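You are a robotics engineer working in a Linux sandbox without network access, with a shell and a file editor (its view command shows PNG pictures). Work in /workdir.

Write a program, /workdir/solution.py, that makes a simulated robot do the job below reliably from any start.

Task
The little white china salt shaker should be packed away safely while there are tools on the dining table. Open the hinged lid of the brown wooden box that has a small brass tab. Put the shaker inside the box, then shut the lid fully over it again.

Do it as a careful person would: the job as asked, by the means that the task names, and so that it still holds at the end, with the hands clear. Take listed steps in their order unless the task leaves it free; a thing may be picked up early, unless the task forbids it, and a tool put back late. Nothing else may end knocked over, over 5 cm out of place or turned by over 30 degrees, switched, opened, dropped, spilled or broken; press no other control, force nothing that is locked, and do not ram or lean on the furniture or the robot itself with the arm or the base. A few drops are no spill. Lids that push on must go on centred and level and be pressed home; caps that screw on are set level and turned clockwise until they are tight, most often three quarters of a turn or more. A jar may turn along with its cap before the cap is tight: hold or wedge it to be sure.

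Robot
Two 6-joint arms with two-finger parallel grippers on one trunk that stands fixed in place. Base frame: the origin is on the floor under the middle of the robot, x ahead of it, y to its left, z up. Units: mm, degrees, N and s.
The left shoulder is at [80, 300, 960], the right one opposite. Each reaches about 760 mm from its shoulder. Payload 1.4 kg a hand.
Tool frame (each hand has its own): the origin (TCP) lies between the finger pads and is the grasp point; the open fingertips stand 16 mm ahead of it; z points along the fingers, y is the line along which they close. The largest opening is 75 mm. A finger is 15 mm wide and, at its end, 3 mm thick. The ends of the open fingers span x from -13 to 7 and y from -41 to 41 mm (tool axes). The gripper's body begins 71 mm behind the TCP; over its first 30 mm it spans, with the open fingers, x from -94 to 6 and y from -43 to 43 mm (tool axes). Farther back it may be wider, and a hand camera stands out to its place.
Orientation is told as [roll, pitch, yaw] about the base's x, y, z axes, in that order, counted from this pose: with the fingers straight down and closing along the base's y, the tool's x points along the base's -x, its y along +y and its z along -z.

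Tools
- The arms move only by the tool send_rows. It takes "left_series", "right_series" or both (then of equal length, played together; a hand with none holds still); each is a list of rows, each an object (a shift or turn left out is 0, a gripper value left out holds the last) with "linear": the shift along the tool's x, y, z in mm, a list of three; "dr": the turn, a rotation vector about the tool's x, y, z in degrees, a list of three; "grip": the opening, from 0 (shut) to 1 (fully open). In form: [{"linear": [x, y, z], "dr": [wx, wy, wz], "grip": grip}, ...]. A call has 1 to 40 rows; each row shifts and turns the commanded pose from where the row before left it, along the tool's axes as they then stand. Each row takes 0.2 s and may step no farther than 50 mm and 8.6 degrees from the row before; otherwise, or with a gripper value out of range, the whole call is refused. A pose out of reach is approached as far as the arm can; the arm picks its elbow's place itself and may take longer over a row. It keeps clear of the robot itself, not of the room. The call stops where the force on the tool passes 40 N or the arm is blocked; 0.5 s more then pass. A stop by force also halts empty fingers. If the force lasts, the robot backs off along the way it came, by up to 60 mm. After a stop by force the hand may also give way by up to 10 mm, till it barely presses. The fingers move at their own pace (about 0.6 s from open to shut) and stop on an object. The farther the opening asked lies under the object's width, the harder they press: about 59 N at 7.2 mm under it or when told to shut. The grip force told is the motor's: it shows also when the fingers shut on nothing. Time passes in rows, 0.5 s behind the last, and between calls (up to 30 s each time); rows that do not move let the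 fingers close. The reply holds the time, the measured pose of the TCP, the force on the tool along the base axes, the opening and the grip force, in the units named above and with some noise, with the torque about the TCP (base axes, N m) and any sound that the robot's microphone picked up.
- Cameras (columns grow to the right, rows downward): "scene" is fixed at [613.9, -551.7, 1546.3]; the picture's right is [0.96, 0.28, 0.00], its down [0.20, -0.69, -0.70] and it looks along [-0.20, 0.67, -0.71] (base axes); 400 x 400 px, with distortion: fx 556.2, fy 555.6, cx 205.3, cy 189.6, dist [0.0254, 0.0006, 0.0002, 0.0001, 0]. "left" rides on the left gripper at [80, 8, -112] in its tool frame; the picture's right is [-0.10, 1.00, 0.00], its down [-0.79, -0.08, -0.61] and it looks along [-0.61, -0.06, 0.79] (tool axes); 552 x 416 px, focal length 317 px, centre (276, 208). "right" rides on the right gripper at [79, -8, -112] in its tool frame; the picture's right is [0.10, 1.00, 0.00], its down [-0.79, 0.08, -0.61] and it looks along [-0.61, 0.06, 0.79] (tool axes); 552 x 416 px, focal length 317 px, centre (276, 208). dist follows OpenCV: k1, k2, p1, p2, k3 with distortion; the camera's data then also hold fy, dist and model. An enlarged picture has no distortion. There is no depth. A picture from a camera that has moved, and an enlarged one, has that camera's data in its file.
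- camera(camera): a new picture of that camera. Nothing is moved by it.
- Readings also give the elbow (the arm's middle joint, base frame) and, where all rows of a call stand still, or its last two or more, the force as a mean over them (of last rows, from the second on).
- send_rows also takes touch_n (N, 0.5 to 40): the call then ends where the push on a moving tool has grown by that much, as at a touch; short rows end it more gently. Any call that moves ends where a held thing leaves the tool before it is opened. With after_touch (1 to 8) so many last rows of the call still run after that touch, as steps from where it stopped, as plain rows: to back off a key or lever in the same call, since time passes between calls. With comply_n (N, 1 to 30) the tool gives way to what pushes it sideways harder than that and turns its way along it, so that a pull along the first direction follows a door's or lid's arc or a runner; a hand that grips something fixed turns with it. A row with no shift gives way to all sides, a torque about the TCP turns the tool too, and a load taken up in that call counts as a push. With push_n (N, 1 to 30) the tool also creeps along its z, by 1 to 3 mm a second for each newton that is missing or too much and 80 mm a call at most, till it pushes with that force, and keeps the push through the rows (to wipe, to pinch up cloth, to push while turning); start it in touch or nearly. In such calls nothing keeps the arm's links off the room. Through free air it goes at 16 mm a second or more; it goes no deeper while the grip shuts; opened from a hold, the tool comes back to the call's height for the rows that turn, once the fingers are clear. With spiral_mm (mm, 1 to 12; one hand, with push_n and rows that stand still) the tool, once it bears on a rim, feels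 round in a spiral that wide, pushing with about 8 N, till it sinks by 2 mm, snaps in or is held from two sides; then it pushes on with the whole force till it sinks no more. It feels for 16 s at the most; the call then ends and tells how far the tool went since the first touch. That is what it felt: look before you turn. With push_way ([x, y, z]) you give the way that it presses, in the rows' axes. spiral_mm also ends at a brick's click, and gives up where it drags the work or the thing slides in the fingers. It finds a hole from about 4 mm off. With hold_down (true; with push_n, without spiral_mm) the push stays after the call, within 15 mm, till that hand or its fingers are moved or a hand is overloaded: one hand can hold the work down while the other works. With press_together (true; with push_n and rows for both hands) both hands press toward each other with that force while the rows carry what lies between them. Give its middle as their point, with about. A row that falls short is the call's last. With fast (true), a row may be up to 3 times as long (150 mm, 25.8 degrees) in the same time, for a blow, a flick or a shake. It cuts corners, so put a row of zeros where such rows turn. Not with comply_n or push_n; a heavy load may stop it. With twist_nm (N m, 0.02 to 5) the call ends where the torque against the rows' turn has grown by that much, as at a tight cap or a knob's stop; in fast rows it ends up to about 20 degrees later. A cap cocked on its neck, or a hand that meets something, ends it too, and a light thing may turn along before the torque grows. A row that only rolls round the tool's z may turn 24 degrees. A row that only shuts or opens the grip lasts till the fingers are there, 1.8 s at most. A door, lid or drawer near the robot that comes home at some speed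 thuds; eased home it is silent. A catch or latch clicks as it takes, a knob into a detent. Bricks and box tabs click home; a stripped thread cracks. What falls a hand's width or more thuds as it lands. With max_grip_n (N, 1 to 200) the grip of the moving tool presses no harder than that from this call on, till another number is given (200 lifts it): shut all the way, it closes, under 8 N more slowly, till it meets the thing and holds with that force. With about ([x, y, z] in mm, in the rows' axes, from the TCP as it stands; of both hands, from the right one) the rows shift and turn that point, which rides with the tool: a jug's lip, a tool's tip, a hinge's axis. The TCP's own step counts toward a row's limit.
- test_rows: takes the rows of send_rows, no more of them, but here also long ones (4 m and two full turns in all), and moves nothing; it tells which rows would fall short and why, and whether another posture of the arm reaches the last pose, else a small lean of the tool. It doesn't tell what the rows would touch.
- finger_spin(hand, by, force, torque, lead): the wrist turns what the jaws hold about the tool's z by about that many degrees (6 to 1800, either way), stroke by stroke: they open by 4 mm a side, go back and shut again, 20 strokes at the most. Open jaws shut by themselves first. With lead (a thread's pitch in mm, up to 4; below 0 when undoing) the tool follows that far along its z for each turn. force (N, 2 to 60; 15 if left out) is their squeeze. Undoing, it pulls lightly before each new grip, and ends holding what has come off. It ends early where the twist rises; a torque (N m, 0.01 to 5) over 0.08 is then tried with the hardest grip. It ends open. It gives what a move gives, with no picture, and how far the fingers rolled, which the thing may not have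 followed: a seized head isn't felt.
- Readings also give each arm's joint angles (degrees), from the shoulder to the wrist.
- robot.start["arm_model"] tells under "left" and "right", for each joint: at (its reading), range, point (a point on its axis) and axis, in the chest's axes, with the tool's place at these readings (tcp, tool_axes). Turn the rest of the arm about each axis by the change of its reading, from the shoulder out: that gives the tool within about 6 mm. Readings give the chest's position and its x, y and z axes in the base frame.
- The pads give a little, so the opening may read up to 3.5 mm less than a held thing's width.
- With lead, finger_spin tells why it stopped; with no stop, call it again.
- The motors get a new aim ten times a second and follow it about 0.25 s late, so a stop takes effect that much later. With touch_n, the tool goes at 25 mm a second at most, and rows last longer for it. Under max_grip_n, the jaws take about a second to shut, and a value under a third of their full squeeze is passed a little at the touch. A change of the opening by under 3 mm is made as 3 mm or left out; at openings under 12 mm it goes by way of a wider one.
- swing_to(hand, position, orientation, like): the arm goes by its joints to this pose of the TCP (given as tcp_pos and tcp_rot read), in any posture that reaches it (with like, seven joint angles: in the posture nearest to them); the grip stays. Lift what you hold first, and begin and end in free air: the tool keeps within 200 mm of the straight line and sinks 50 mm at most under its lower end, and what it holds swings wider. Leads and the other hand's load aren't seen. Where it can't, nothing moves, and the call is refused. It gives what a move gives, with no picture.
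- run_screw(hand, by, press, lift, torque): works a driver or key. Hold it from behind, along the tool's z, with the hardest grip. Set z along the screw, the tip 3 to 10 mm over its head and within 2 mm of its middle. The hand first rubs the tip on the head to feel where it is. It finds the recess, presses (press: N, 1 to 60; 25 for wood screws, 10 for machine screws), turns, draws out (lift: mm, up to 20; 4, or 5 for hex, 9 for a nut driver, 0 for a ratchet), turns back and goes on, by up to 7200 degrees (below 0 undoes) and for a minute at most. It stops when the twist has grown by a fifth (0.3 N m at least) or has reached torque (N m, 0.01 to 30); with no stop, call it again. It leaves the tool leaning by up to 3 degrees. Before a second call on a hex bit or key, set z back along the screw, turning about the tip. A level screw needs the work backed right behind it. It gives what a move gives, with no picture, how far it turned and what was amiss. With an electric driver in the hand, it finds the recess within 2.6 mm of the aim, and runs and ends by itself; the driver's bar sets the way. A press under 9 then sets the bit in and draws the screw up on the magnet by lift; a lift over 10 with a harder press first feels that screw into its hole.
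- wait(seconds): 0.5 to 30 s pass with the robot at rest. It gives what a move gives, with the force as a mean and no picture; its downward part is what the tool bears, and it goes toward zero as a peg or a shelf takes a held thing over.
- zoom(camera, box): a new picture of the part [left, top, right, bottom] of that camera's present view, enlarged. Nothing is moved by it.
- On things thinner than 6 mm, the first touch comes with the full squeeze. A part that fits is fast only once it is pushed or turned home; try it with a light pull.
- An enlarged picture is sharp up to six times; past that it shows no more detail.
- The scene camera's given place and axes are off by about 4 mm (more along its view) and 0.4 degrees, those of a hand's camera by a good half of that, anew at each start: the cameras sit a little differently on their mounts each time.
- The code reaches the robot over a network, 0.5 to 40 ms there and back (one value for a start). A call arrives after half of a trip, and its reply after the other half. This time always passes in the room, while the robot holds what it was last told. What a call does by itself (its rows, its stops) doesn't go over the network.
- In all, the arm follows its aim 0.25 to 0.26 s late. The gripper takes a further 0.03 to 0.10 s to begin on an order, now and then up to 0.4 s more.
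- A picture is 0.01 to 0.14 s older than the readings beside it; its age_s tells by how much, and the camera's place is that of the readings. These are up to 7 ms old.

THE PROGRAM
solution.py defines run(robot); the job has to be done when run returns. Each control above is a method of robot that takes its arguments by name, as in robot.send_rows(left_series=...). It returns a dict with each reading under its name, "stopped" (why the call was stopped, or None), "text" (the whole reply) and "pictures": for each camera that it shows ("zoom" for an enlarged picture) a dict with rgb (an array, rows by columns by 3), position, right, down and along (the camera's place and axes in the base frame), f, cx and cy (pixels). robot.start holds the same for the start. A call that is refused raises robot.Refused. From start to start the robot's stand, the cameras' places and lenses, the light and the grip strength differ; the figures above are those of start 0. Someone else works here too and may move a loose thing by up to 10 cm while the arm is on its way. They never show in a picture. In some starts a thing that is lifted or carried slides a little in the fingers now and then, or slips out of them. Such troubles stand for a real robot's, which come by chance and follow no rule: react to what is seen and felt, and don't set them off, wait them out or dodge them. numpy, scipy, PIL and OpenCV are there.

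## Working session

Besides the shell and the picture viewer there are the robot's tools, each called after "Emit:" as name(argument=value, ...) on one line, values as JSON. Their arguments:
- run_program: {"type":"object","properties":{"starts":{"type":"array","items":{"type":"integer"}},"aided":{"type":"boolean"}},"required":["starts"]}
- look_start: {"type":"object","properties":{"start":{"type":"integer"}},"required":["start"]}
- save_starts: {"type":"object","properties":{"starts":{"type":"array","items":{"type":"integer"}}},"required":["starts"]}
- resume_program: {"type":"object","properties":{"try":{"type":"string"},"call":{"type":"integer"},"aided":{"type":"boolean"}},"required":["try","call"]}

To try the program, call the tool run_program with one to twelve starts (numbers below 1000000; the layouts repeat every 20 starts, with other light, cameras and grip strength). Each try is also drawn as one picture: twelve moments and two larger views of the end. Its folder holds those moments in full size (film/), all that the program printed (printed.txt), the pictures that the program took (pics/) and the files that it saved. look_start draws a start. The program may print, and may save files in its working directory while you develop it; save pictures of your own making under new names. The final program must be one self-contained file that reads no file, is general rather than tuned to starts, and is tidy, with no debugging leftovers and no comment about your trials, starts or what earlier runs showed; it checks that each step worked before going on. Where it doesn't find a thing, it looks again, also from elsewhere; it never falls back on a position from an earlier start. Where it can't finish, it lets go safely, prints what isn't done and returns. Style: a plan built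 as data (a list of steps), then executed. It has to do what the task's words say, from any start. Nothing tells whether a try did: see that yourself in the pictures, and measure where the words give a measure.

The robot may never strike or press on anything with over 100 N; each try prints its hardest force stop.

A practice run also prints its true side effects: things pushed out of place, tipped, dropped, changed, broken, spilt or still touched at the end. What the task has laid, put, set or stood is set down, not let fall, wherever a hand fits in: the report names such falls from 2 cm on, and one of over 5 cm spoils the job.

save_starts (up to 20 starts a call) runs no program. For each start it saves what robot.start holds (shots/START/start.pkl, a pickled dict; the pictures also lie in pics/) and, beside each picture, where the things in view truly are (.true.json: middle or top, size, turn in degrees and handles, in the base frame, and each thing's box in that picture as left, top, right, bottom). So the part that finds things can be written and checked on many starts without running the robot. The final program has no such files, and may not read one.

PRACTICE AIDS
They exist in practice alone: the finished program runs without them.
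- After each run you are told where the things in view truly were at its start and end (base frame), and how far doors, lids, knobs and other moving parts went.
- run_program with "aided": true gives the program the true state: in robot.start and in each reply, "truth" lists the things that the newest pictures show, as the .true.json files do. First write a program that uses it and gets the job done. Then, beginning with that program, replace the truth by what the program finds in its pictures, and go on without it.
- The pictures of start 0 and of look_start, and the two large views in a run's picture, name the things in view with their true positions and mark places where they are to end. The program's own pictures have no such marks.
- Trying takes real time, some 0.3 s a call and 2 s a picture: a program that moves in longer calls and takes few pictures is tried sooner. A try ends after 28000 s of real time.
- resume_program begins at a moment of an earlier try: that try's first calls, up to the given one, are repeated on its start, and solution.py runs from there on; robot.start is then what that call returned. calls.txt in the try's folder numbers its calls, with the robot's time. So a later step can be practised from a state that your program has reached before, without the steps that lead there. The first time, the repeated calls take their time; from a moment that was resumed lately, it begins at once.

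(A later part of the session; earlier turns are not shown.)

```bash
cd /workdir && cat parts/50_arm.py parts/60_planning.py parts/45_search.py
```

```text
# ---------------------------------------------------------------- arms

FULL_OPENING = 75.0
FULL_SQUEEZE = 200.0
FRICTION_LAG = np.array([0.22, 0.8, 0.42, 0.33, 0.22, 0.22])  # degrees by which a moving joint trails its aim
MISS_WEIGHT = np.array([1, 1, 1, 0.8, 0.8, 0.8])
SETTLING_ROWS = 4


class Arm:
    """Moves one hand by its believed true pose and takes pictures with its camera."""

    def __init__(self, robot, side, belief):
        self.robot, self.side, self.belief = robot, side, belief
        self.chain = Chain(robot.start, side)
        self.angles, self.lag = self.chain.home, np.zeros(6)
        self.take(robot.start)
        self.mount = self.told_mount = inv(self.tool()) @ told_camera(robot.start["pictures"][side])
        self.parking = shifted(self.tool(), [-20, 40 if side == "right" else -40, 100])

    def take(self, reply):
        """Takes over the readings of a reply."""
        def reading(name):
            return np.array(reply[f"{self.side}_{name}"], float)

        axes = Rotation.from_euler("xyz", reading("tcp_rot"), degrees=True).as_matrix() @ FINGERS_DOWN
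        before = self.chain.forward(self.angles)
        read = pose(axes, reading("tcp_pos"))
        self.angles = self.chain.solve(read, reading("joint angles")[Chain.JOINTS], free=True)[0]
        self.opening, self.squeeze = float(reading("gripper_width")), float(reading("gripper_force"))
        kept = np.exp(-np.linalg.norm(difference(before, read) * [1, 1, 1, 3, 3, 3]) / 400)
        self.belief[f"{self.side} tool"] *= kept
        self.belief.fade(f"{self.side} tool", kept, TOOL_ERROR * np.sqrt(1 - kept ** 2))

    def tool(self, belief=None):
        """Where the tool truly is."""
        belief = belief or self.belief
        return self.chain.forward(self.angles + belief[f"{self.side} joints"]) @ nudge(belief[f"{self.side} tool"])

    def camera(self, belief=None):
        return self.tool(belief) @ self.mount

    def angles_for(self, goal, near=None):
        """The joint readings that put the tool truly at this pose, and by how much they miss it."""
        return self.chain.solve(goal @ inv(nudge(self.belief[f"{self.side} tool"])),
                                self.angles if near is None else near, self.belief[f"{self.side} joints"])

    def waypoints(self, goals, pace):
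        """Joint readings, one for each row, on straight lines through these true poses."""
        start, path = self.tool(), [self.angles]
        for goal in goals:
            count = steps_between(start, goal, pace)
            for share in np.arange(1, count + 1) / count:
                path.append(self.angles_for(between(start, goal, share), path[-1])[0])
            start = goal
        return path[1:]

    def correction(self, goal):
        """Joint changes toward a nearby pose; joints that would have to turn back against their friction are spared."""
        jacobian = self.chain.motion(self.angles + self.belief[f"{self.side} joints"])[1] * MISS_WEIGHT[:, None]
        miss, options = difference(self.tool(), goal) * MISS_WEIGHT, []
        for used in grid(*[[0, 1]] * 6):
            part = jacobian * used
            step = np.linalg.solve(part.T @ part + 0.3 * np.eye(6), part.T @ miss)
            backlash = used * (np.sign(step) * FRICTION_LAG - self.lag)
            options.append((np.sum((part @ step - miss) ** 2) + np.sum((0.15 * jacobian * backlash) ** 2), step))
        return min(options, key=lambda option: option[0])[1]

    def follow(self, path, opening=None):
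        """Passes through joint readings, leading each joint by its lag, and settles. False if the arm was stopped."""
        start, lag = self.angles, self.lag
        aims, rows = [start + lag], []
        for angles, step in zip(path, np.diff([start, *path], axis=0)):
            lag = lag + ramp(np.abs(step), 0.01, 0.05) * (np.sign(step) * FRICTION_LAG - lag)
            aims.append(angles + lag)
        for a, b in itertools.pairwise(map(self.chain.forward, aims)):
            count = steps_between(a, b, 45)
            for k in range(count):
                step = difference(np.eye(4), inv(between(a, b, k / count)) @ between(a, b, (k + 1) / count))
                rows.append({"linear": step[:3].tolist(), "dr": step[3:].tolist()})
        if opening is not None:
            rows[0]["grip"] = opening / FULL_OPENING
        rows += [{"linear": [0, 0, 0]}] * SETTLING_ROWS
        for first in range(0, len(rows), 40):
            reply = self.robot.send_rows(**{f"{self.side}_series": rows[first:first + 40]})
            if reply["stopped"]:
                break
        self.take(reply)
        stuck = np.abs(self.angles - start) < 0.1
        self.lag = np.where(stuck, np.clip(aims[-1] - self.angles, -FRICTION_LAG, FRICTION_LAG), lag)
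        if reply["stopped"]:
            self.lag = np.zeros(6)
        return not reply["stopped"]

    def miss(self, goal):
        return np.linalg.norm(difference(self.tool(), goal) * MISS_WEIGHT)

    def move(self, *goals, pace=30, within=None, opening=None):
        """Goes through these poses and, if asked, corrects until the last is met within so many mm."""
        free = self.follow(self.waypoints(goals, pace), opening)
        for _ in range(4 if within else 0):
            if free and self.miss(goals[-1]) > within:
                free = self.follow([self.angles + self.correction(goals[-1])])
        return free

    def grip(self, opening, force=FULL_SQUEEZE):
        rows = [{"grip": opening / FULL_OPENING}]
        self.take(self.robot.send_rows(**{f"{self.side}_series": rows}, max_grip_n=force))

    def rest(self, seconds):
        self.take(self.robot.wait(seconds=seconds))

    def look(self):
        """A picture from the hand's camera, with the hand itself ruled out."""
        view = View(self.robot.camera(camera=self.side)["pictures"][self.side], self.camera)
        for part in hand_parts(self.opening):
            view.hide(apply(inv(self.mount), part))
        return view

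    def calibrate(self):
        """Finds the camera's place on the hand from the fingertips in its picture."""
        view = self.look()
        view.free[3:-3, 3:-3] = 1
        view.cloth[:] = 0
        doubt = np.diag([3, 3, 3, 0.3, 0.3, 0.3]) ** 2
        fix, _, share = fit_outline(
            view, lambda s: finger_outline(inv(self.told_mount @ nudge(s)), self.opening), np.zeros(6), doubt)
        if share > 0.6:
            self.mount = self.told_mount @ nudge(fix)
        return share > 0.6

# ---------------------------------------------------------------- planning

REACH_MARGIN = np.array([3, 3, 8, 2, 3, 3])
CLUTTER_HEIGHT = 40.0
TAB_GAP = 4.5
CAP_GRIP = np.array([-2.5, 0, 70.5])
SHAKER_APPROACH = 60.0
SHAKER_RELEASE = 38.0
SHAKER_LIFT = 45.0


def block_distance(points, blocks):
    """Least signed distance from any of the points to any of the blocks."""
    blocks = np.array(blocks)
    beyond = np.maximum(blocks[:, :1] - points, points - blocks[:, 1:])
    return (np.linalg.norm(np.maximum(beyond, 0), axis=2) + np.minimum(beyond.max(2), 0)).min()


def box_distance(points, angle):
    """Least distance to the box and its lid, for points in the box's frame."""
    return min(block_distance(points, WALLS), block_distance(apply(inv(lid_frame(angle)), points), [LID, TAB]))


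def spare_reach(arm, goal, near=None):
    """Degrees by which the joints stay inside their safe range at this pose; below 0 it is out of reach."""
    angles, miss = arm.angles_for(goal, near)
    spare = np.minimum(angles - arm.chain.limits[:, 0], arm.chain.limits[:, 1] - angles) - REACH_MARGIN
    return spare.min() - miss


def find_route(arm, goal, cloud, room, others=()):
    """The shortest way through at most two via poses that keeps the cloud clear of the box, the table and others."""
    belief, start = arm.belief, arm.tool()
    to_box = inv(belief.box())

    def clearance(frame):
        points = apply(to_box @ frame, cloud)
        gaps = [box_distance(points, belief.lid), points[:, 2].min() - CLUTTER_HEIGHT]
        return np.array(gaps + [block_distance(apply(inv(other) @ frame, cloud), [block]) for other, block in others])

    ends = [(frame, clearance(frame) - 2) for frame in (start, goal)]

    def is_free(frame):
        needs = [gaps + 0.15 * np.linalg.norm(frame[:3, 3] - end[:3, 3]) for end, gaps in ends]
        return (clearance(frame) >= np.minimum(room, np.minimum(*needs))).all()

    vias = [shifted(between(start, goal, share), [-back, 0, up])
            for share, back, up in grid(np.linspace(0, 1, 6), [0, 25, 50, 75, 110, 160], [0, 45, 100, 160])]
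    nodes = [start] + [via for via in vias if is_free(via)] + [goal]
    last, places = len(nodes) - 1, np.array([node[:3, 3] for node in nodes])
    apart = np.linalg.norm(places[:, None] - places, axis=2) + 10

    @functools.cache
    def leg_works(i, j):
        count = steps_between(nodes[i], nodes[j], 12)
        frames = [between(nodes[i], nodes[j], share) for share in np.arange(1, count + 1) / count]
        if not all(is_free(frame) for frame in frames[count // 2::-3] + frames):
            return False
        return all(arm.angles_for(frame)[1] < 3 for frame in frames[::-4])

    routes = [(0, last)] + [(0, *via, last) for n in (1, 2) for via in itertools.combinations(range(1, last), n)]
    for route in sorted(routes, key=lambda route: apart[route[:-1], route[1:]].sum()):
        legs = list(zip(route, route[1:]))
        if all(leg_works(*leg) for leg in legs[-1:] + legs):
            return [nodes[i] for i in route[1:]]
    return None


def tab_pose(belief, angle, headings, out=0.0, back=0.0):
    """The tool with the tab between its fingertips, or so far out from the lid and back along the fingers."""
    heading = np.interp(angle, [0, LID_OPEN], headings)
    corner = apply(pose(aimed(heading, 90, 90)), [7, 0, 15])
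    place = [-3, LID[0, 1] - TAB_GAP - corner[1] - out, TAB[:, 2].mean()]
    return belief.box() @ lid_frame(angle) @ pose(aimed(heading, 88, 90), place) @ pose(place=[0, 0, -back])


def tab_clear_pose(belief, angle, headings, share=1.0):
    """The tool just off the tab: beside it while the lid is low, behind it while the lid is high."""
    out, back = (np.interp(angle, [20, 70], ends) for ends in ([26, 6], [0, 50]))
    return tab_pose(belief, angle, headings, share * out, share * back)


def choose_tab_headings(arm):
    """How the fingers slant to the lid's front when it is shut and when it is open."""
    def merit(angle, heading):
        poses = tab_pose(arm.belief, angle, [heading] * 2), tab_clear_pose(arm.belief, angle, [heading] * 2)
        return min(6, *(spare_reach(arm, goal) for goal in poses)) - 0.2 * abs(heading - 20)

    return [max(range(5, 41, 3), key=lambda heading: merit(angle, heading)) for angle in (0, LID_OPEN)]


def cap_pose(shaker, heading, tilt):
    """The tool with a standing shaker's cap between its fingers."""
    return pose(aimed(heading, tilt), shaker[:3, 3] + rot([0, 0, heading]) @ CAP_GRIP)


def choose_set_down(arm, held):
    """Where to stand the shaker in the box: its frame in the box's frame, and the room left round hand and shaker."""
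    cloud = np.vstack([apply(inv(held), hand_cloud(SHAKER_RELEASE)), SHAKER_HULL[SHAKER_HULL[:, 2] > 30]])
    pointing = inv(held)[:3, 2]
    level = rot([0, 0, -np.degrees(np.arctan2(pointing[1], pointing[0]))])
    options = []
    for heading, x, y in grid(np.arange(-10, 41, 5), np.arange(-30, 46, 10), np.arange(-8, 17, 4)):
        spot = pose(rot([0, 0, heading]) @ level, [x, y, HOLLOW[0, 2]])
        options.append((box_distance(apply(spot, cloud), arm.belief.lid), spot))
    for room, spot in sorted(options, key=lambda option: -option[0]):
        goal = arm.belief.box() @ spot @ inv(held)
        if room > 2 and spare_reach(arm, goal) > 0 and spare_reach(arm, shifted(goal, 100 * UP)) > -6:
            return spot, room
    return None, 0.0


def choose_heading(arm, shaker, tilt):
    """The merit (0 if there is none) of the best heading for fingers of this tilt on a standing shaker, and that heading."""
    belief, cloud, best = arm.belief, hand_cloud(SHAKER_APPROACH), (0, None)
    for heading in range(-60, 61, 5):
        goal = cap_pose(shaker, heading, tilt)
        room = min(box_distance(apply(inv(belief.box()) @ goal @ pose(place=[0, 0, -back]), cloud), belief.lid)
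                   for back in (0, 30, 60))
        if room > 4:
            spare = min(spare_reach(arm, goal), 4 + spare_reach(arm, shifted(goal, SHAKER_LIFT * UP)))
            merit = (spare > 0) * (20 + min(room, 20) + 0.5 * min(spare, 15))
            best = max(best, (merit, heading), key=lambda option: option[0])
    return best


def choose_grasp(arm, merit_later):
    """Heading and tilt for taking the cap, given the merit of each tilt for setting the shaker down afterwards."""
    best = (0, None)
    for tilt in range(35, 71, 5):
        merit, heading = choose_heading(arm, arm.belief.shaker(), tilt)
        later = merit and merit_later(tilt)
        if later:
            best = max(best, (merit + later + 0.4 * (90 - tilt), (heading, tilt)), key=lambda option: option[0])
    return best[1]
# ---------------------------------------------------------------- searching

SEARCH_AREA = grid(np.arange(250, 1000, 4), np.arange(-550, 550, 4))
SHAKER_STRAY = 300.0


def shown_mean(view, camera, image, points, in_sight=True):
    """Mean of an image over the last axis of points (base frame), and the share of them that is in sight."""
    local = apply(inv(camera), points)
    pixels = view.pixels(local)
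    seen = sample(view.free, pixels) * (local[..., 2] > 30) * in_sight
    return (sample(image, pixels) * seen).sum(-1) / (seen.sum(-1) + 1e-6), seen.mean(-1)


def best_apart(places, scores, count, apart):
    """Indices of the best scores above 0 whose places lie apart."""
    scores, picks = scores.copy(), []
    while len(picks) < count and len(scores) and scores.max() > 0:
        picks.append(scores.argmax())
        scores[np.linalg.norm(places - places[picks[-1]], axis=1) < apart] = 0
    return picks


def box_candidates(view, belief):
    """Likely (x, y, yaw) of the box: brown all through, with tablecloth round its foot."""
    camera, places = view.camera(belief), SEARCH_AREA[(SEARCH_AREA % 12 < 4).all(1)]
    places = np.c_[places, np.full(len(places), belief.table)]
    brown, seen = shown_mean(view, camera, view.wood, places[:, None] + grid([-25, 25], [-25, 25], [30, 70]))
    places = places[(brown > 0.6) & (seen > 0.4)]
    if not len(places):
        return []
    inside = grid([-68, -25, 25, 68], [-43, 0, 43], [8, 50, 88])
    ring = np.vstack([grid([-88, 88], [-40, -13, 13, 40], [0]), grid([-65, -33, 0, 33, 65], [-63, 63], [0])])
    sides = np.round(ring / [88, 63, 1] * 0.51)
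    rows = []
    for yaw in range(-90, 90, 10):
        turn = rot([0, 0, yaw]).T
        brown, seen = shown_mean(view, camera, view.wood, places[:, None] + inside @ turn)
        green = shown_mean(view, camera, view.cloth, places[:, None] + inside @ turn)[0]
        points = places[:, None] + ring @ turn
        facing = ((camera[:3, 3] - points) * (sides @ turn)).sum(2) > 0
        cloth, shown = shown_mean(view, camera, view.cloth, points[:, :, None])
        around = (cloth * shown * facing).sum(1) / ((shown * facing).sum(1) + 1)
        rows.append(np.c_[places[:, :2], np.full(len(places), yaw), brown - 2 * green + around + 0.3 * seen - 1.2])
    rows = np.vstack(rows)
    return rows[best_apart(rows[:, :3] * [1, 1, 1.5], rows[:, 3], 3, 45), :3]


def resting_places(belief, near, lying):
    """Middles of the shaker's body, standing or lying on the table, near a place if one is given."""
    places = np.c_[SEARCH_AREA, np.full(len(SEARCH_AREA), belief.table)]
    if near is not None:
        places = places[np.linalg.norm((places - near)[:, :2], axis=1) < SHAKER_STRAY]
    beside_box = (np.abs(apply(inv(belief.box()), places)[:, :2]) > BODY[1, :2] + 14).any(1)
    return places[beside_box] + UP * (SHAKER_RADIUS if lying else SHAKER_MIDDLE)


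def shaker_candidates(view, belief, near, lying):
    """Likely frames of the shaker: a pale band of its size that is not pale all round."""
    camera, to_box = view.camera(belief), inv(belief.box())

    def mean_of(image, points):
        hidden = behind_box(apply(to_box, camera[:3, 3]), apply(to_box, points).reshape(-1, 3), belief.lid)
        return shown_mean(view, camera, image, points, ~hidden.reshape(points.shape[:-1]))

    middles = resting_places(belief, near, lying)
    spread = grid([0], [0], [0, 15] if lying else [-12, 3, 18])
    middles = middles[shown_mean(view, camera, view.pale, middles[:, None] + spread)[0] > 0.3]
    if not len(middles):
        return []
    postures = [rot([0, 0, turn]) @ rot([0, 90, 0]) for turn in range(0, 360, 20)] if lying else [np.eye(3)]
    sight, scores = unit(camera[:3, 3] - middles), []
    for axis in np.array(postures)[:, :, 2]:
        across = unit(np.cross(axis, sight)) * np.where(sight @ axis < 0, -1, 1)[:, None]
        axes = np.stack([np.cross(across, axis), across, 0 * across + axis], 1)

        def pale_at(*spans):
            return mean_of(view.pale, middles[:, None] + (grid(*spans) - SHAKER_MIDDLE * UP) @ axes)

        body, seen = pale_at([0], [-13, 0, 13], [6, 16, 26, 36, 46])
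        beside = sum(pale_at([0], [side], [5, 18, 32, 45])[0] for side in (-25, 25))
        below = pale_at([22], [-10, 0, 10], [-6])[0]
        above = pale_at([0], [-20, 20], [66, 74])[0] + pale_at([-10], [-10, 10], [84, 94])[0]
        scores.append(body - 0.5 * beside - 0.3 * (below + above) + 0.3 * seen - 0.4)
    scores = np.array(scores)
    return [pose(postures[scores[:, k].argmax()], middles[k]) @ pose(place=-SHAKER_MIDDLE * UP)
            for k in best_apart(middles, scores.max(0), 3, 25)]



def white_in_box(view, belief):
    """Whether a white patch shows through the mouth of the open box, which is brown inside."""
    camera, box = view.camera(belief), belief.box()
    mouth = grid(np.arange(-64, 65, 2), np.arange(-40, 41, 2), [HOLLOW[1, 2]])
    red, green, _ = cv2.split(view.log)
    white = ramp(green, 4.95, 5.2) * ramp(np.abs(red - green), 0.2, 0.1)
    in_sight = ~behind_box(apply(inv(box), camera[:3, 3]), mouth, belief.lid)
    share, seen = shown_mean(view, camera, white, apply(box, mouth), in_sight)
    return share * seen > 0.01
```

```bash
cd /workdir && cat parts/30_vision.py parts/40_belief.py; cat dev/spy.py dev/trace.py dev/build.sh dev/summ.py
```

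```text
# ---------------------------------------------------------------- pictures

def sample(image, pixels):
    """Bilinear look-up at an array of (column, row) places."""
    flat = np.float32(pixels).reshape(-1, 2)
    padded = np.vstack([flat, np.zeros((1024 - len(flat) % 1024, 2), np.float32)]).reshape(-1, 1024, 2)
    values = cv2.remap(image, padded, None, cv2.INTER_LINEAR, borderMode=cv2.BORDER_REPLICATE)
    return values.reshape((-1,) + image.shape[2:])[:len(flat)].reshape(pixels.shape[:-1] + image.shape[2:])


def ramp(values, zero, one):
    return np.clip((values - zero) / (one - zero), 0, 1)


def told_camera(picture):
    axes = np.c_[picture["right"], picture["down"], picture["along"]]
    return pose(Rotation.from_matrix(axes).as_matrix(), picture["position"])


class View:
    """An undistorted picture and its colour classes; camera gives the camera's true frame for a belief."""

    def __init__(self, picture, camera=None):
        self.f = picture["f"]
        self.centre = np.array([picture["cx"], picture["cy"]]) - 0.5
        self.rgb = picture["rgb"]
        if picture.get("dist") is not None:
            ideal = np.array([[self.f, 0, self.centre[0]], [0, self.f, self.centre[1]], [0, 0, 1]])
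            lens = ideal.copy()
            lens[1, 1] = picture.get("fy", self.f)
            self.rgb = cv2.undistort(self.rgb, lens, np.array(picture["dist"], float), None, ideal)
        self.camera = camera or (lambda belief: told_camera(picture) @ nudge(belief["scene"]))
        self.log = cv2.GaussianBlur(np.log(np.float32(self.rgb) + 20), (0, 0), 0.8)
        red, green, blue = cv2.split(self.log)
        self.cloth = ramp(green - red, 0.25, 0.5) * ramp(green, 3.7, 4.0)
        self.wood = ramp(red - green, -0.15, 0.05) * ramp(red - green, 0.75, 0.6) * ramp(green - blue, 0.05, 0.15)
        self.pale = (ramp(np.abs(red - green + 0.03), 0.4, 0.25) * ramp(np.abs(green - blue - 0.05), 0.35, 0.22)
                     * ramp(green, 4.4, 4.7))
        self.free = np.zeros(red.shape, np.float32)
        self.free[3:-3, 3:-3] = 1
        self.ridges = None

    def pixels(self, points):
        """Where points given in the camera's frame show."""
        return self.centre + self.f * points[..., :2] / np.maximum(points[..., 2:], 1.0)

    def hide(self, points, margin=4):
        """Rules out what the convex hull of these points (camera frame) covers."""
        hull = cv2.convexHull(np.int32(np.round(self.pixels(points))))
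        cv2.fillConvexPoly(self.free, hull, 0)
        cv2.polylines(self.free, [hull], True, 0, 2 * margin)

    def edge_near(self, pixels, normals):
        """How much of an edge across these normals lies within a few pixels, from 0 to 1."""
        if self.ridges is None:
            smooth = cv2.GaussianBlur(self.log, (0, 0), 1.0)
            across, down = cv2.Sobel(smooth, -1, 1, 0) / 8, cv2.Sobel(smooth, -1, 0, 1) / 8
            slopes = [np.linalg.norm(across * np.float32(np.cos(a)) + down * np.float32(np.sin(a)), axis=2)
                      for a in np.arange(8) * np.pi / 8]
            sharp = [ramp(slopes[k] - 1.5 * slopes[(k + 4) % 8], 0.01, 0.06) for k in range(8)]
            self.ridges = np.array([cv2.GaussianBlur(cv2.dilate(s, np.ones((3, 3))), (0, 0), 2) for s in sharp])
        way = np.int32(np.round(np.arctan2(normals[..., 1], normals[..., 0]) * 8 / np.pi)) % 8
        column = np.clip(np.int32(pixels[..., 0] + 0.5), 0, self.free.shape[1] - 1)
        row = np.clip(np.int32(pixels[..., 1] + 0.5), 0, self.free.shape[0] - 1)
        return self.ridges[way, row, column]


class Outline:
    """Points on the edges that a model should show, in the camera's frame.

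    along is the piece of edge that each point stands for; pale marks the edges of white parts.
    """

    def __init__(self, points, along, outward, weight, pale=False):
        self.points, self.along, self.outward = points, along, outward
        self.weight = weight * np.ones(len(points))
        self.pale = pale * np.ones(len(points))

    def drawn(self, view):
        """Pixels, outward normals and weights; a point weighs by the length of edge in sight that it stands for."""
        pixels = view.pixels(self.points)
        tangent = view.pixels(self.points + self.along) - pixels
        normals = unit(tangent[:, ::-1] * [1, -1])
        outward = view.pixels(self.points + self.outward) - pixels
        normals *= np.where((normals * outward).sum(1) < 0, -1, 1)[:, None]
        seen = (sample(view.free, pixels) > 0.99) & (self.points[:, 2] > 25)
        return pixels, normals, self.weight * seen * np.minimum(np.linalg.norm(tangent, axis=1) / 4, 3)

    def grain(self, view):
        """The pixels by which an edge may miss its point though the model fits."""
        return np.clip(0.4 * view.f / np.maximum(self.points[:, 2], 25), 1, 2.5)


def edge_offsets(view, pixels, normals, pale, reach):
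    """Distance along each normal to the most likely edge, and how clear that edge is."""
    steps = np.arange(-reach.max() - 1.5, reach.max() + 1.6, 0.5)
    sideways = np.array([-3, -1.5, 0, 1.5, 3])[:, None] * (normals[:, ::-1] * [1, -1])[:, None, None]
    line = pixels[:, None] + steps[:, None] * normals[:, None]
    colours = sample(view.log, line[:, :, None] + sideways).mean(2)
    change = colours[:, :-4] - colours[:, 4:]
    steps, line = steps[2:-2], line[:, 2:-2]
    strength = np.linalg.norm(change, axis=2)
    allowed = (change.sum(2) * pale[:, None] >= 0) * (1 - sample(view.cloth, line - 2.5 * normals[:, None]))
    allowed *= np.abs(steps) <= reach[:, None]
    before, here, after = strength[:, :-2], strength[:, 1:-1], strength[:, 2:]
    clear = (here >= before) * (here > after) * ramp(here, 0.05, 0.3) * allowed[:, 1:-1]
    best = (clear * np.exp(-(steps[1:-1] / reach[:, None]) ** 2)).argmax(1)
    at = np.arange(len(best)), best
    fine = 0.25 * (before[at] - after[at]) / np.minimum(before[at] - 2 * here[at] + after[at], -1e-6)
    return steps[1:-1][best] + np.clip(fine, -0.5, 0.5), clear[at]


def pixel_slopes(view, outline_at, state):
    """How the outline's pixels move with each number of the state."""
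    here, *nudged = [view.pixels(outline_at(state + step).points) for step in 0.01 * np.eye(len(state) + 1, len(state), -1)]
    return (np.stack(nudged, -1) - here[..., None]) / 0.01


def rough_fits(view, outline_at, mean, cover, count=3, draws=1000):
    """A few distinct states, drawn from the belief, whose outlines lie near edges of the right colours."""
    outline, spread, random = outline_at(mean), np.linalg.cholesky(cover), np.random.default_rng(0)
    pixels, normals, weight = outline.drawn(view)
    picks = np.searchsorted(np.cumsum(weight), (np.arange(120) + 0.5) / 120 * weight.sum())
    motion, normals = pixel_slopes(view, outline_at, mean)[picks] @ spread, normals[picks]
    wooden, gap = (outline.weight[picks] > 0.5) & (outline.pale[picks] == 0), 4 * normals
    guesses = random.standard_normal((draws, len(mean))) * np.linspace(0, 2, draws)[:, None] ** 0.5
    for jitter in (0.45, 0.25, 0.12, 0):
        moved = pixels[picks] + np.tensordot(guesses, motion, (1, 2))
        spilt = sample(view.cloth, moved - gap)
        border = sample(view.cloth, moved + gap) + sample(view.wood, moved - gap) - sample(view.wood, moved + gap)
        merit = view.edge_near(moved, normals) * (1 - spilt) - 0.5 * spilt + 0.3 * wooden * border
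        score = (merit * sample(view.free, moved)).mean(1) - 0.002 * (guesses ** 2).sum(1)
        if jitter:
            kept = guesses[np.argsort(-score)[:draws // 20]]
            tries = np.repeat(kept, 19, 0)
            guesses = np.vstack([kept, tries + jitter * random.standard_normal(tries.shape)])
    for _ in range(count):
        best = score.argmax()
        score[np.abs(((moved - moved[best]) * normals).sum(2)).mean(1) < 2] = -np.inf
        yield mean + spread @ guesses[best]


def fit_outline(view, outline_at, mean, cover):
    """Updates a Gaussian belief so that the model's outline lies on the picture's edges.

    Returns the new mean and covariance and a score: the share of the outline that was found, less if that is
    far from where it was expected, NaN if none is in sight.
    """
    expected = outline_at(mean).drawn(view)[2].sum()
    if expected < 12:
        return mean, cover, np.nan
    stiffness, results = np.linalg.inv(cover), [(-1, mean, cover, 0.0)]
    for state in rough_fits(view, outline_at, mean, cover):
        for turn, reach in enumerate((10, 8, 6, 4, 3, 2.5, 2.5)):
            outline = outline_at(state)
            pixels, normals, weight = outline.drawn(view)
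            if turn % 3 == 0:
                motion = pixel_slopes(view, outline_at, state)
            use = np.flatnonzero(weight)
            if not len(use):
                break
            weight, grain = weight[use], outline.grain(view)[use]
            offset, clear = edge_offsets(view, pixels[use], normals[use], outline.pale[use], np.maximum(reach, 2.5 * grain))
            jacobian = np.einsum("ni,nik->nk", normals[use], motion[use])
            step = np.zeros(len(state))
            for _ in range(5):
                left = offset - jacobian @ step
                trust = weight * clear / (1 + (left / np.maximum(1.2 * grain, reach / 3)) ** 2) ** 2
                trust /= (EDGE_NOISE * grain) ** 2
                information = stiffness + jacobian.T @ (trust[:, None] * jacobian)
                step = np.linalg.solve(information, jacobian.T @ (trust * offset) + stiffness @ (mean - state))
            state = state + step
        else:
            found = weight @ (ramp(clear, 0, 0.4) * ramp(np.abs(left) / grain, 2, 0.7))
            share = found / max(weight.sum(), 0.6 * expected)
            surprise = (state - mean) @ stiffness @ (state - mean)
            score = share - 0.01 * max(surprise - 15, 0)
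            results.append((share - 0.002 * surprise, state, np.linalg.inv(information), score))
    return max(results, key=lambda result: result[0])[1:]
# ---------------------------------------------------------------- belief

JOINT_ERROR = np.array([1.2, 2.5, 2.5, 3.0, 2.0, 1.5])
TOOL_ERROR = np.array([2.5, 2.5, 2.5, 0.5, 0.5, 0.5])
SCENE_ERROR = np.array([5, 5, 7, 0.5, 0.5, 0.5])
PICTURE_ERROR = np.array([0.4, 0.4, 0.4, 0.1, 0.1, 0.1, 0.1])


class Belief:
    """One Gaussian over the errors of the arms and cameras and the places of the things."""

    SPREADS = {"left joints": JOINT_ERROR, "left tool": TOOL_ERROR, "right joints": JOINT_ERROR,
               "right tool": TOOL_ERROR, "scene": SCENE_ERROR,
               "table": [30], "box": [1, 1, 1], "lid": [1], "shaker": [1] * 6}

    def __init__(self):
        ends = np.cumsum([len(spread) for spread in self.SPREADS.values()])
        self.at = {name: np.arange(end - len(self.SPREADS[name]), end) for name, end in zip(self.SPREADS, ends)}
        self.mean = np.zeros(ends[-1])
        self.mean[self.at["table"]] = TABLE_HEIGHT
        self.cover = np.diag(np.concatenate(list(self.SPREADS.values())) ** 2)
        self.posture = np.eye(3)

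    def __getitem__(self, name):
        return self.mean[self.at[name]]

    def __setitem__(self, name, values):
        self.mean[self.at[name]] = values

    def copy(self):
        other = Belief()
        other.adopt(self)
        return other

    def adopt(self, other):
        self.mean, self.cover, self.posture = other.mean.copy(), other.cover.copy(), other.posture

    def fade(self, name, kept, spread):
        """Keeps this share of what is known of a part and adds fresh doubt."""
        at = self.at[name]
        self.cover[at] *= kept
        self.cover[:, at] *= kept
        self.cover[at, at] += np.square(spread)

    def reset(self, name, values, spread):
        self[name] = values
        self.fade(name, 0, spread)

    def loosen(self, name, spread):
        self.fade(name, 1, spread)

    @property
    def table(self):
        return self["table"][0]

    @property
    def lid(self):
        return self["lid"][0]

    def box(self):
        x, y, yaw = self["box"]
        return pose(rot([0, 0, yaw]), [x, y, self.table])

    def shaker(self):
        values = self["shaker"]
        return pose(rot(values[3:]) @ self.posture, values[:3] + self.table * UP)

    def put_shaker(self, frame, spread):
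        self.posture = frame[:3, :3]
        self.reset("shaker", [*(frame[:3, 3] - self.table * UP), 0, 0, 0], spread)

    def slopes(self, function):
        """How a function of the belief changes with each of its numbers."""
        here, other, columns = function(self), self.copy(), []
        for step in 0.01 * np.eye(len(self.mean)):
            other.mean = self.mean + step
            columns.append((function(other) - here) / 0.01)
        return np.array(columns).T

    def pin(self, name, camera):
        """Ties a thing's place on the table to its line of sight, however the camera and the table's height err."""
        sight = apply(inv(camera(self)), [*self[name][:2], self.table])

        def crossing(belief):
            frame = camera(belief)
            ray = frame[:3, :3] @ sight
            return (frame[:3, 3] + ray * (belief.table - frame[2, 3]) / ray[2])[:2]

        mix = np.eye(len(self.mean))
        mix[self.at[name][:2]] += self.slopes(crossing)
        self.cover = mix @ self.cover @ mix.T

    def observe(self, view, thing, outline):
        """Returns the belief after fitting a thing's outline in a view, and the share of it that was found.

        thing gives its frame for a belief; outline takes that frame in the camera's frame and the lid's angle.
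        """
        seen = inv(view.camera(self)) @ thing(self)

        def measure(belief):
            offset = inv(seen) @ inv(view.camera(belief)) @ thing(belief)
            return np.r_[difference(np.eye(4), offset), belief.lid]

        prior, slopes, after = measure(self), self.slopes(measure), self.copy()
        doubt = slopes @ self.cover @ slopes.T + np.diag(PICTURE_ERROR ** 2)
        found, left, share = fit_outline(view, lambda s: outline(seen @ nudge(s), s[6]), prior, doubt)
        gain = self.cover @ slopes.T @ np.linalg.inv(doubt)
        after.mean = self.mean + gain @ (found - prior)
        for _ in range(2):
            bend = measure(after) - prior - slopes @ (after.mean - self.mean)
            after.mean = self.mean + gain @ (found - prior - bend)
        after.cover = self.cover - gain @ (doubt - left) @ gain.T
        after.cover = (after.cover + after.cover.T) / 2
        return after, share

    def fit_box(self, view):
        return self.observe(view, Belief.box, box_outline)

    def fit_shaker(self, view):
        box = inv(self.shaker()) @ self.box()
        return self.observe(view, Belief.shaker, lambda shaker, angle: shaker_outline(shaker, shaker @ box, angle))
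import pickle
np.set_printoptions(precision=1,suppress=True,linewidth=200)
class Spy:
    def __init__(s,robot): s.r=robot; s.start=robot.start; s.Refused=robot.Refused; s.log=[('start',{},robot.start)]; s.truth={}; s.note(robot.start); s.fits=[]
    def note(s,o):
        s.last=o
        if o.get('truth'):
            t=o['truth']; s.truth={x['name']:x for x in (t['things'] if isinstance(t,dict) else t)}
        extra=[l for l in o['text'].split('\n') if not l.startswith(('left','right','chest','clock','truth','{','['))]
        if o.get('stopped') or any('sound' in l or 'thud' in l or 'click' in l for l in extra): print('   !!',o.get('stopped'),[l[:150] for l in extra])
    def __getattr__(s,n):
        def f(**k):
            o=getattr(s.r,n)(**k); s.log.append((n,k,o)); s.note(o); return o
        return f
    def save(s): pickle.dump((s.log,s.fits),open('log.pkl','wb'))
    def tr(s):
        out=' |'
        t=s.truth.get('recipe box lid')
        if t: out+=f" L{t['now']:.0f}"
        for n in ('recipe box','salt shaker'):
            t=s.truth.get(n)
            if t: out+=f" {n[-3:]}{[int(x) for x in t['centre']]}"+(f" y{t['yaw']:.0f}" if n[-1]=='x' else '')+(f" TILT{t['tilt']}" if t['tilt'] else '')
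        return out
# dev only: logs every fit and move to trace.txt / log.pkl
import time as _time, traceback as _tb, sys as _sys
_run=run; _fit=fit_outline; _View=View; _S={}
class View(_View):
    def __init__(s,p,c=None): _View.__init__(s,p,c); s.idx=len(_S['spy'].log)-1 if 'spy' in _S else 0
def _w(*a): _S['f'].write(' '.join(str(x) for x in a)+'\n'); _S['f'].flush()
def fit_outline(view,outline_at,mean,cover,**k):
    r=_fit(view,outline_at,mean,cover,**k); spy=_S['spy']
    names=[f.name for f in _tb.extract_stack()[:-1] if f.name in('calibrate','see_box','search_box','see_shaker','search_shaker','glance','see_held','see_lid')]
    o=outline_at(r[0]); u,n,w=o.drawn(view); tag=names[-1]
    spy.fits.append((tag,view.idx,u[w>0].astype(np.float32),r[2],w.sum()))
    _w(f'  fit{len(spy.fits)-1} {tag} sh {r[2]:.2f} n{w.sum():.0f} s{(r[0]-mean)@np.linalg.solve(cover,r[0]-mean):.0f} d',(r[0]-mean)[:6],f'lid {r[0][6]:.1f}' if 'box' in tag or 'lid' in tag else '',spy.tr())
    return r
_move=Arm.move
def _p(s,*goals,**k):
    n=len(_S['spy'].log); r=_move(s,*goals,**k); e=difference(s.tool(),goals[-1])
    _w(f' mv{len(_S["spy"].log)-1} {s.side[0]} n{len(goals)} c{len(_S["spy"].log)-n} in{k.get("within")}',s.tool()[:3,3],'e',e[:3],f'{np.linalg.norm(e[3:]):.1f}d w{s.opening} f{s.squeeze}','' if r else 'STOP '+str(_S['spy'].last['stopped']))
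    return r
Arm.move=_p
_held=Job.see_held
def _h(s,v): _held(s,v); T=inv(s.held); _w('  held',T[:3,3],f'tilt {np.degrees(np.arccos(-T[2,2])):.0f} w{s.arm.opening}')
Job.see_held=_h
_grip=Arm.grip
def _g(s,o,*k): _grip(s,o,*k); _w(f' grip{len(_S["spy"].log)-1} {o} -> {s.opening} f{s.squeeze}')
Arm.grip=_g
def _wrap(f,name):
    def g(job,*a):
        _w('==',name,f'{_time.time()-_S["t"]:.0f}s'); _S['job']=job
        try: return f(job,*a)
        except Trouble as t: _w('TROUBLE',t); raise
    return g
PLAN=[s._replace(action=_wrap(s.action,s.name),check=s.check and _wrap(s.check,'check')) for s in PLAN]
for _n in ('choose_grasp','choose_tab_headings'):
    def _m(f,n=_n):
        def g(*a,**k): r=f(*a,**k); _w(' ',n,r); return r
        return g
    globals()[_n]=_m(globals()[_n])
def run(robot):
    _S['f']=open('trace.txt','w'); _S['t']=_time.time(); spy=_S['spy']=Spy(robot)
    try: _run(spy)
    finally: _w('END',f'{_time.time()-_S["t"]:.0f}s'); spy.save()


_use=Job.use
def _u(job,side): _S['job']=job; return _use(job,side)
Job.use=_u
#!/bin/bash
# build.sh [extra files]: concatenates parts (and dev extras) into solution.py
cd /workdir
python3 - "$@" <<'P'
import sys,glob
fs=sorted(glob.glob('parts/*.py'))+sys.argv[1:]
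open('solution.py','w').write('\n\n\n'.join(open(f).read().strip('\n') for f in fs)+'\n')
P
python3 -c "exec(open('/workdir/solution.py').read())"
# summ.py RUNPREFIX : one-line statistics per try
import glob,pickle,sys,re,numpy as np
for d in sorted(glob.glob('/workdir/runs/'+sys.argv[1]+'*')):
    log,fits=pickle.load(open(d+'/log.pkl','rb')); tr=open(d+'/trace.txt').read()
    by={}
    for k,f in enumerate(fits): by.setdefault(f[0],[]).append((f[3],k))
    low={t:(round(float(np.nanmin([x[0] for x in v])),2),min((x for x in v if x[0]==x[0]),default=(0,0))[1]) for t,v in by.items() if t in('see_box','see_shaker','see_held','calibrate')}
    snd=[(i,l) for i,(n,k,o) in enumerate(log) for l in o['text'].split('\n') if l.startswith('heard')]
    print(d[-12:].split('_')[-1],re.findall(r'END (\S+)',tr),low,snd,re.findall(r'TROUBLE (.*)',tr),re.findall(r'choose_\w+ (.*)',tr))
```

```bash
cd /workdir && cat dev/reach2.py dev/lib.py; ls runs | tail -40
```

```text
exec(open('/workdir/dev/lib.py').read())
class R: pass
def mk(s,side='right'):
    r=R(); r.start=pickle.load(open(f'/workdir/shots/{s}/start.pkl','rb')); b=Belief(); b['table']=760; b.reset('box',[580+OFF[s],-60,0],[1,1,1]); b['lid']=99
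    b.put_shaker(pose(place=[531+OFF[s],95,760]),STANDING_DOUBT)
    return Arm(r,side,b),b
if __name__=='__main__':
  for turn,place in [((20,40,90),[-70,-20,215]),((20,45,90),[-60,-20,200]),((15,50,90),[-50,-15,205]),((25,35,90),[-80,-20,200]),((10,40,90),[-60,-20,190]),((20,20,0),[-60,-20,190])]:
    out=[]
    for s in (0,2,1):
        a,b=mk(s); g=b.box()@pose(aimed(*turn),place); out.append(round(spare_reach(a,g),1))
    cam=inv(b.box())@g@a.mount; v=View(a.robot.start['pictures']['right'])
    print(turn,place,out,'cam',cam[:3,3],'room',round(box_distance(apply(inv(b.box())@g,hand_cloud(75)),99)),'px',v.pixels(apply(inv(cam),[[0,0,45],[-70,-45,90],[70,45,90],[-70,45,90],[70,-45,90]])).astype(int).tolist())
  for s in (0,2,1):
    for side in('right','left'):
      a,b=mk(s,side)
      for dx,dy in [(0,0),(-20,0),(0,30),(0,60),(20,80),(-30,90)]:
        sh=shifted(b.shaker(),[dx,dy,0])
        print(s,side,dx,dy,[(t,max((round(spare_reach(a,cap_pose(sh,h,t))),h) for h in range(-50,51,10))) for t in (25,35,45,55,65)])
import glob, pickle, json, sys, os
from PIL import Image
for _f in sorted(glob.glob('/workdir/parts/*.py')): exec(compile(open(_f).read(),_f,'exec'))
np.set_printoptions(precision=1,suppress=True,linewidth=200)
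OFF={0:0,1:100,2:50,3:0,4:100,5:50,6:0,7:100,8:50,9:100,10:50,11:100,12:50,13:100,14:50,15:50,16:50,17:50,18:50,19:50}
def show(v,outline,sc=1,im=None,col=(255,255,0)):
    im=cv2.resize(v.rgb,None,fx=sc,fy=sc,interpolation=cv2.INTER_CUBIC) if im is None else im
    u,n,w=outline.drawn(v)
    for a in u[w>0]: cv2.circle(im,tuple(((a+.5)*sc).astype(int)),int(sc>1),col,-1)
    return im
def sheet(ims,cols,f='/workdir/dev/m.png',labels=None):
    h=max(i.shape[0] for i in ims); w=max(i.shape[1] for i in ims); M=np.zeros((h*-(-len(ims)//cols),w*cols,3),np.uint8)
    for k,i in enumerate(ims):
        i=np.ascontiguousarray(i)
        if labels: cv2.putText(i,str(labels[k]),(3,14),0,.45,(0,0,0),3); cv2.putText(i,str(labels[k]),(3,14),0,.45,(255,255,255),1)
        M[k//cols*h:k//cols*h+i.shape[0],k%cols*w:k%cols*w+i.shape[1]]=i
    Image.fromarray(M).save(f)
011_start5
012_start0
012_start1
012_start2
012_start3
013_start10
013_start11
013_start12
013_start14
013_start15
013_start16
013_start17
013_start18
013_start19
013_start4
013_start6
013_start9
014_start11
015_start11
016_start11
016_start21
016_start23
016_start24
016_start27
016_start31
016_start4
016_start6
017_start15
018_start20
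018_start22
018_start25
018_start26
018_start29
018_start33
019_start25
020_start25
021_start25
022_start25
023_start25
024_start25
```

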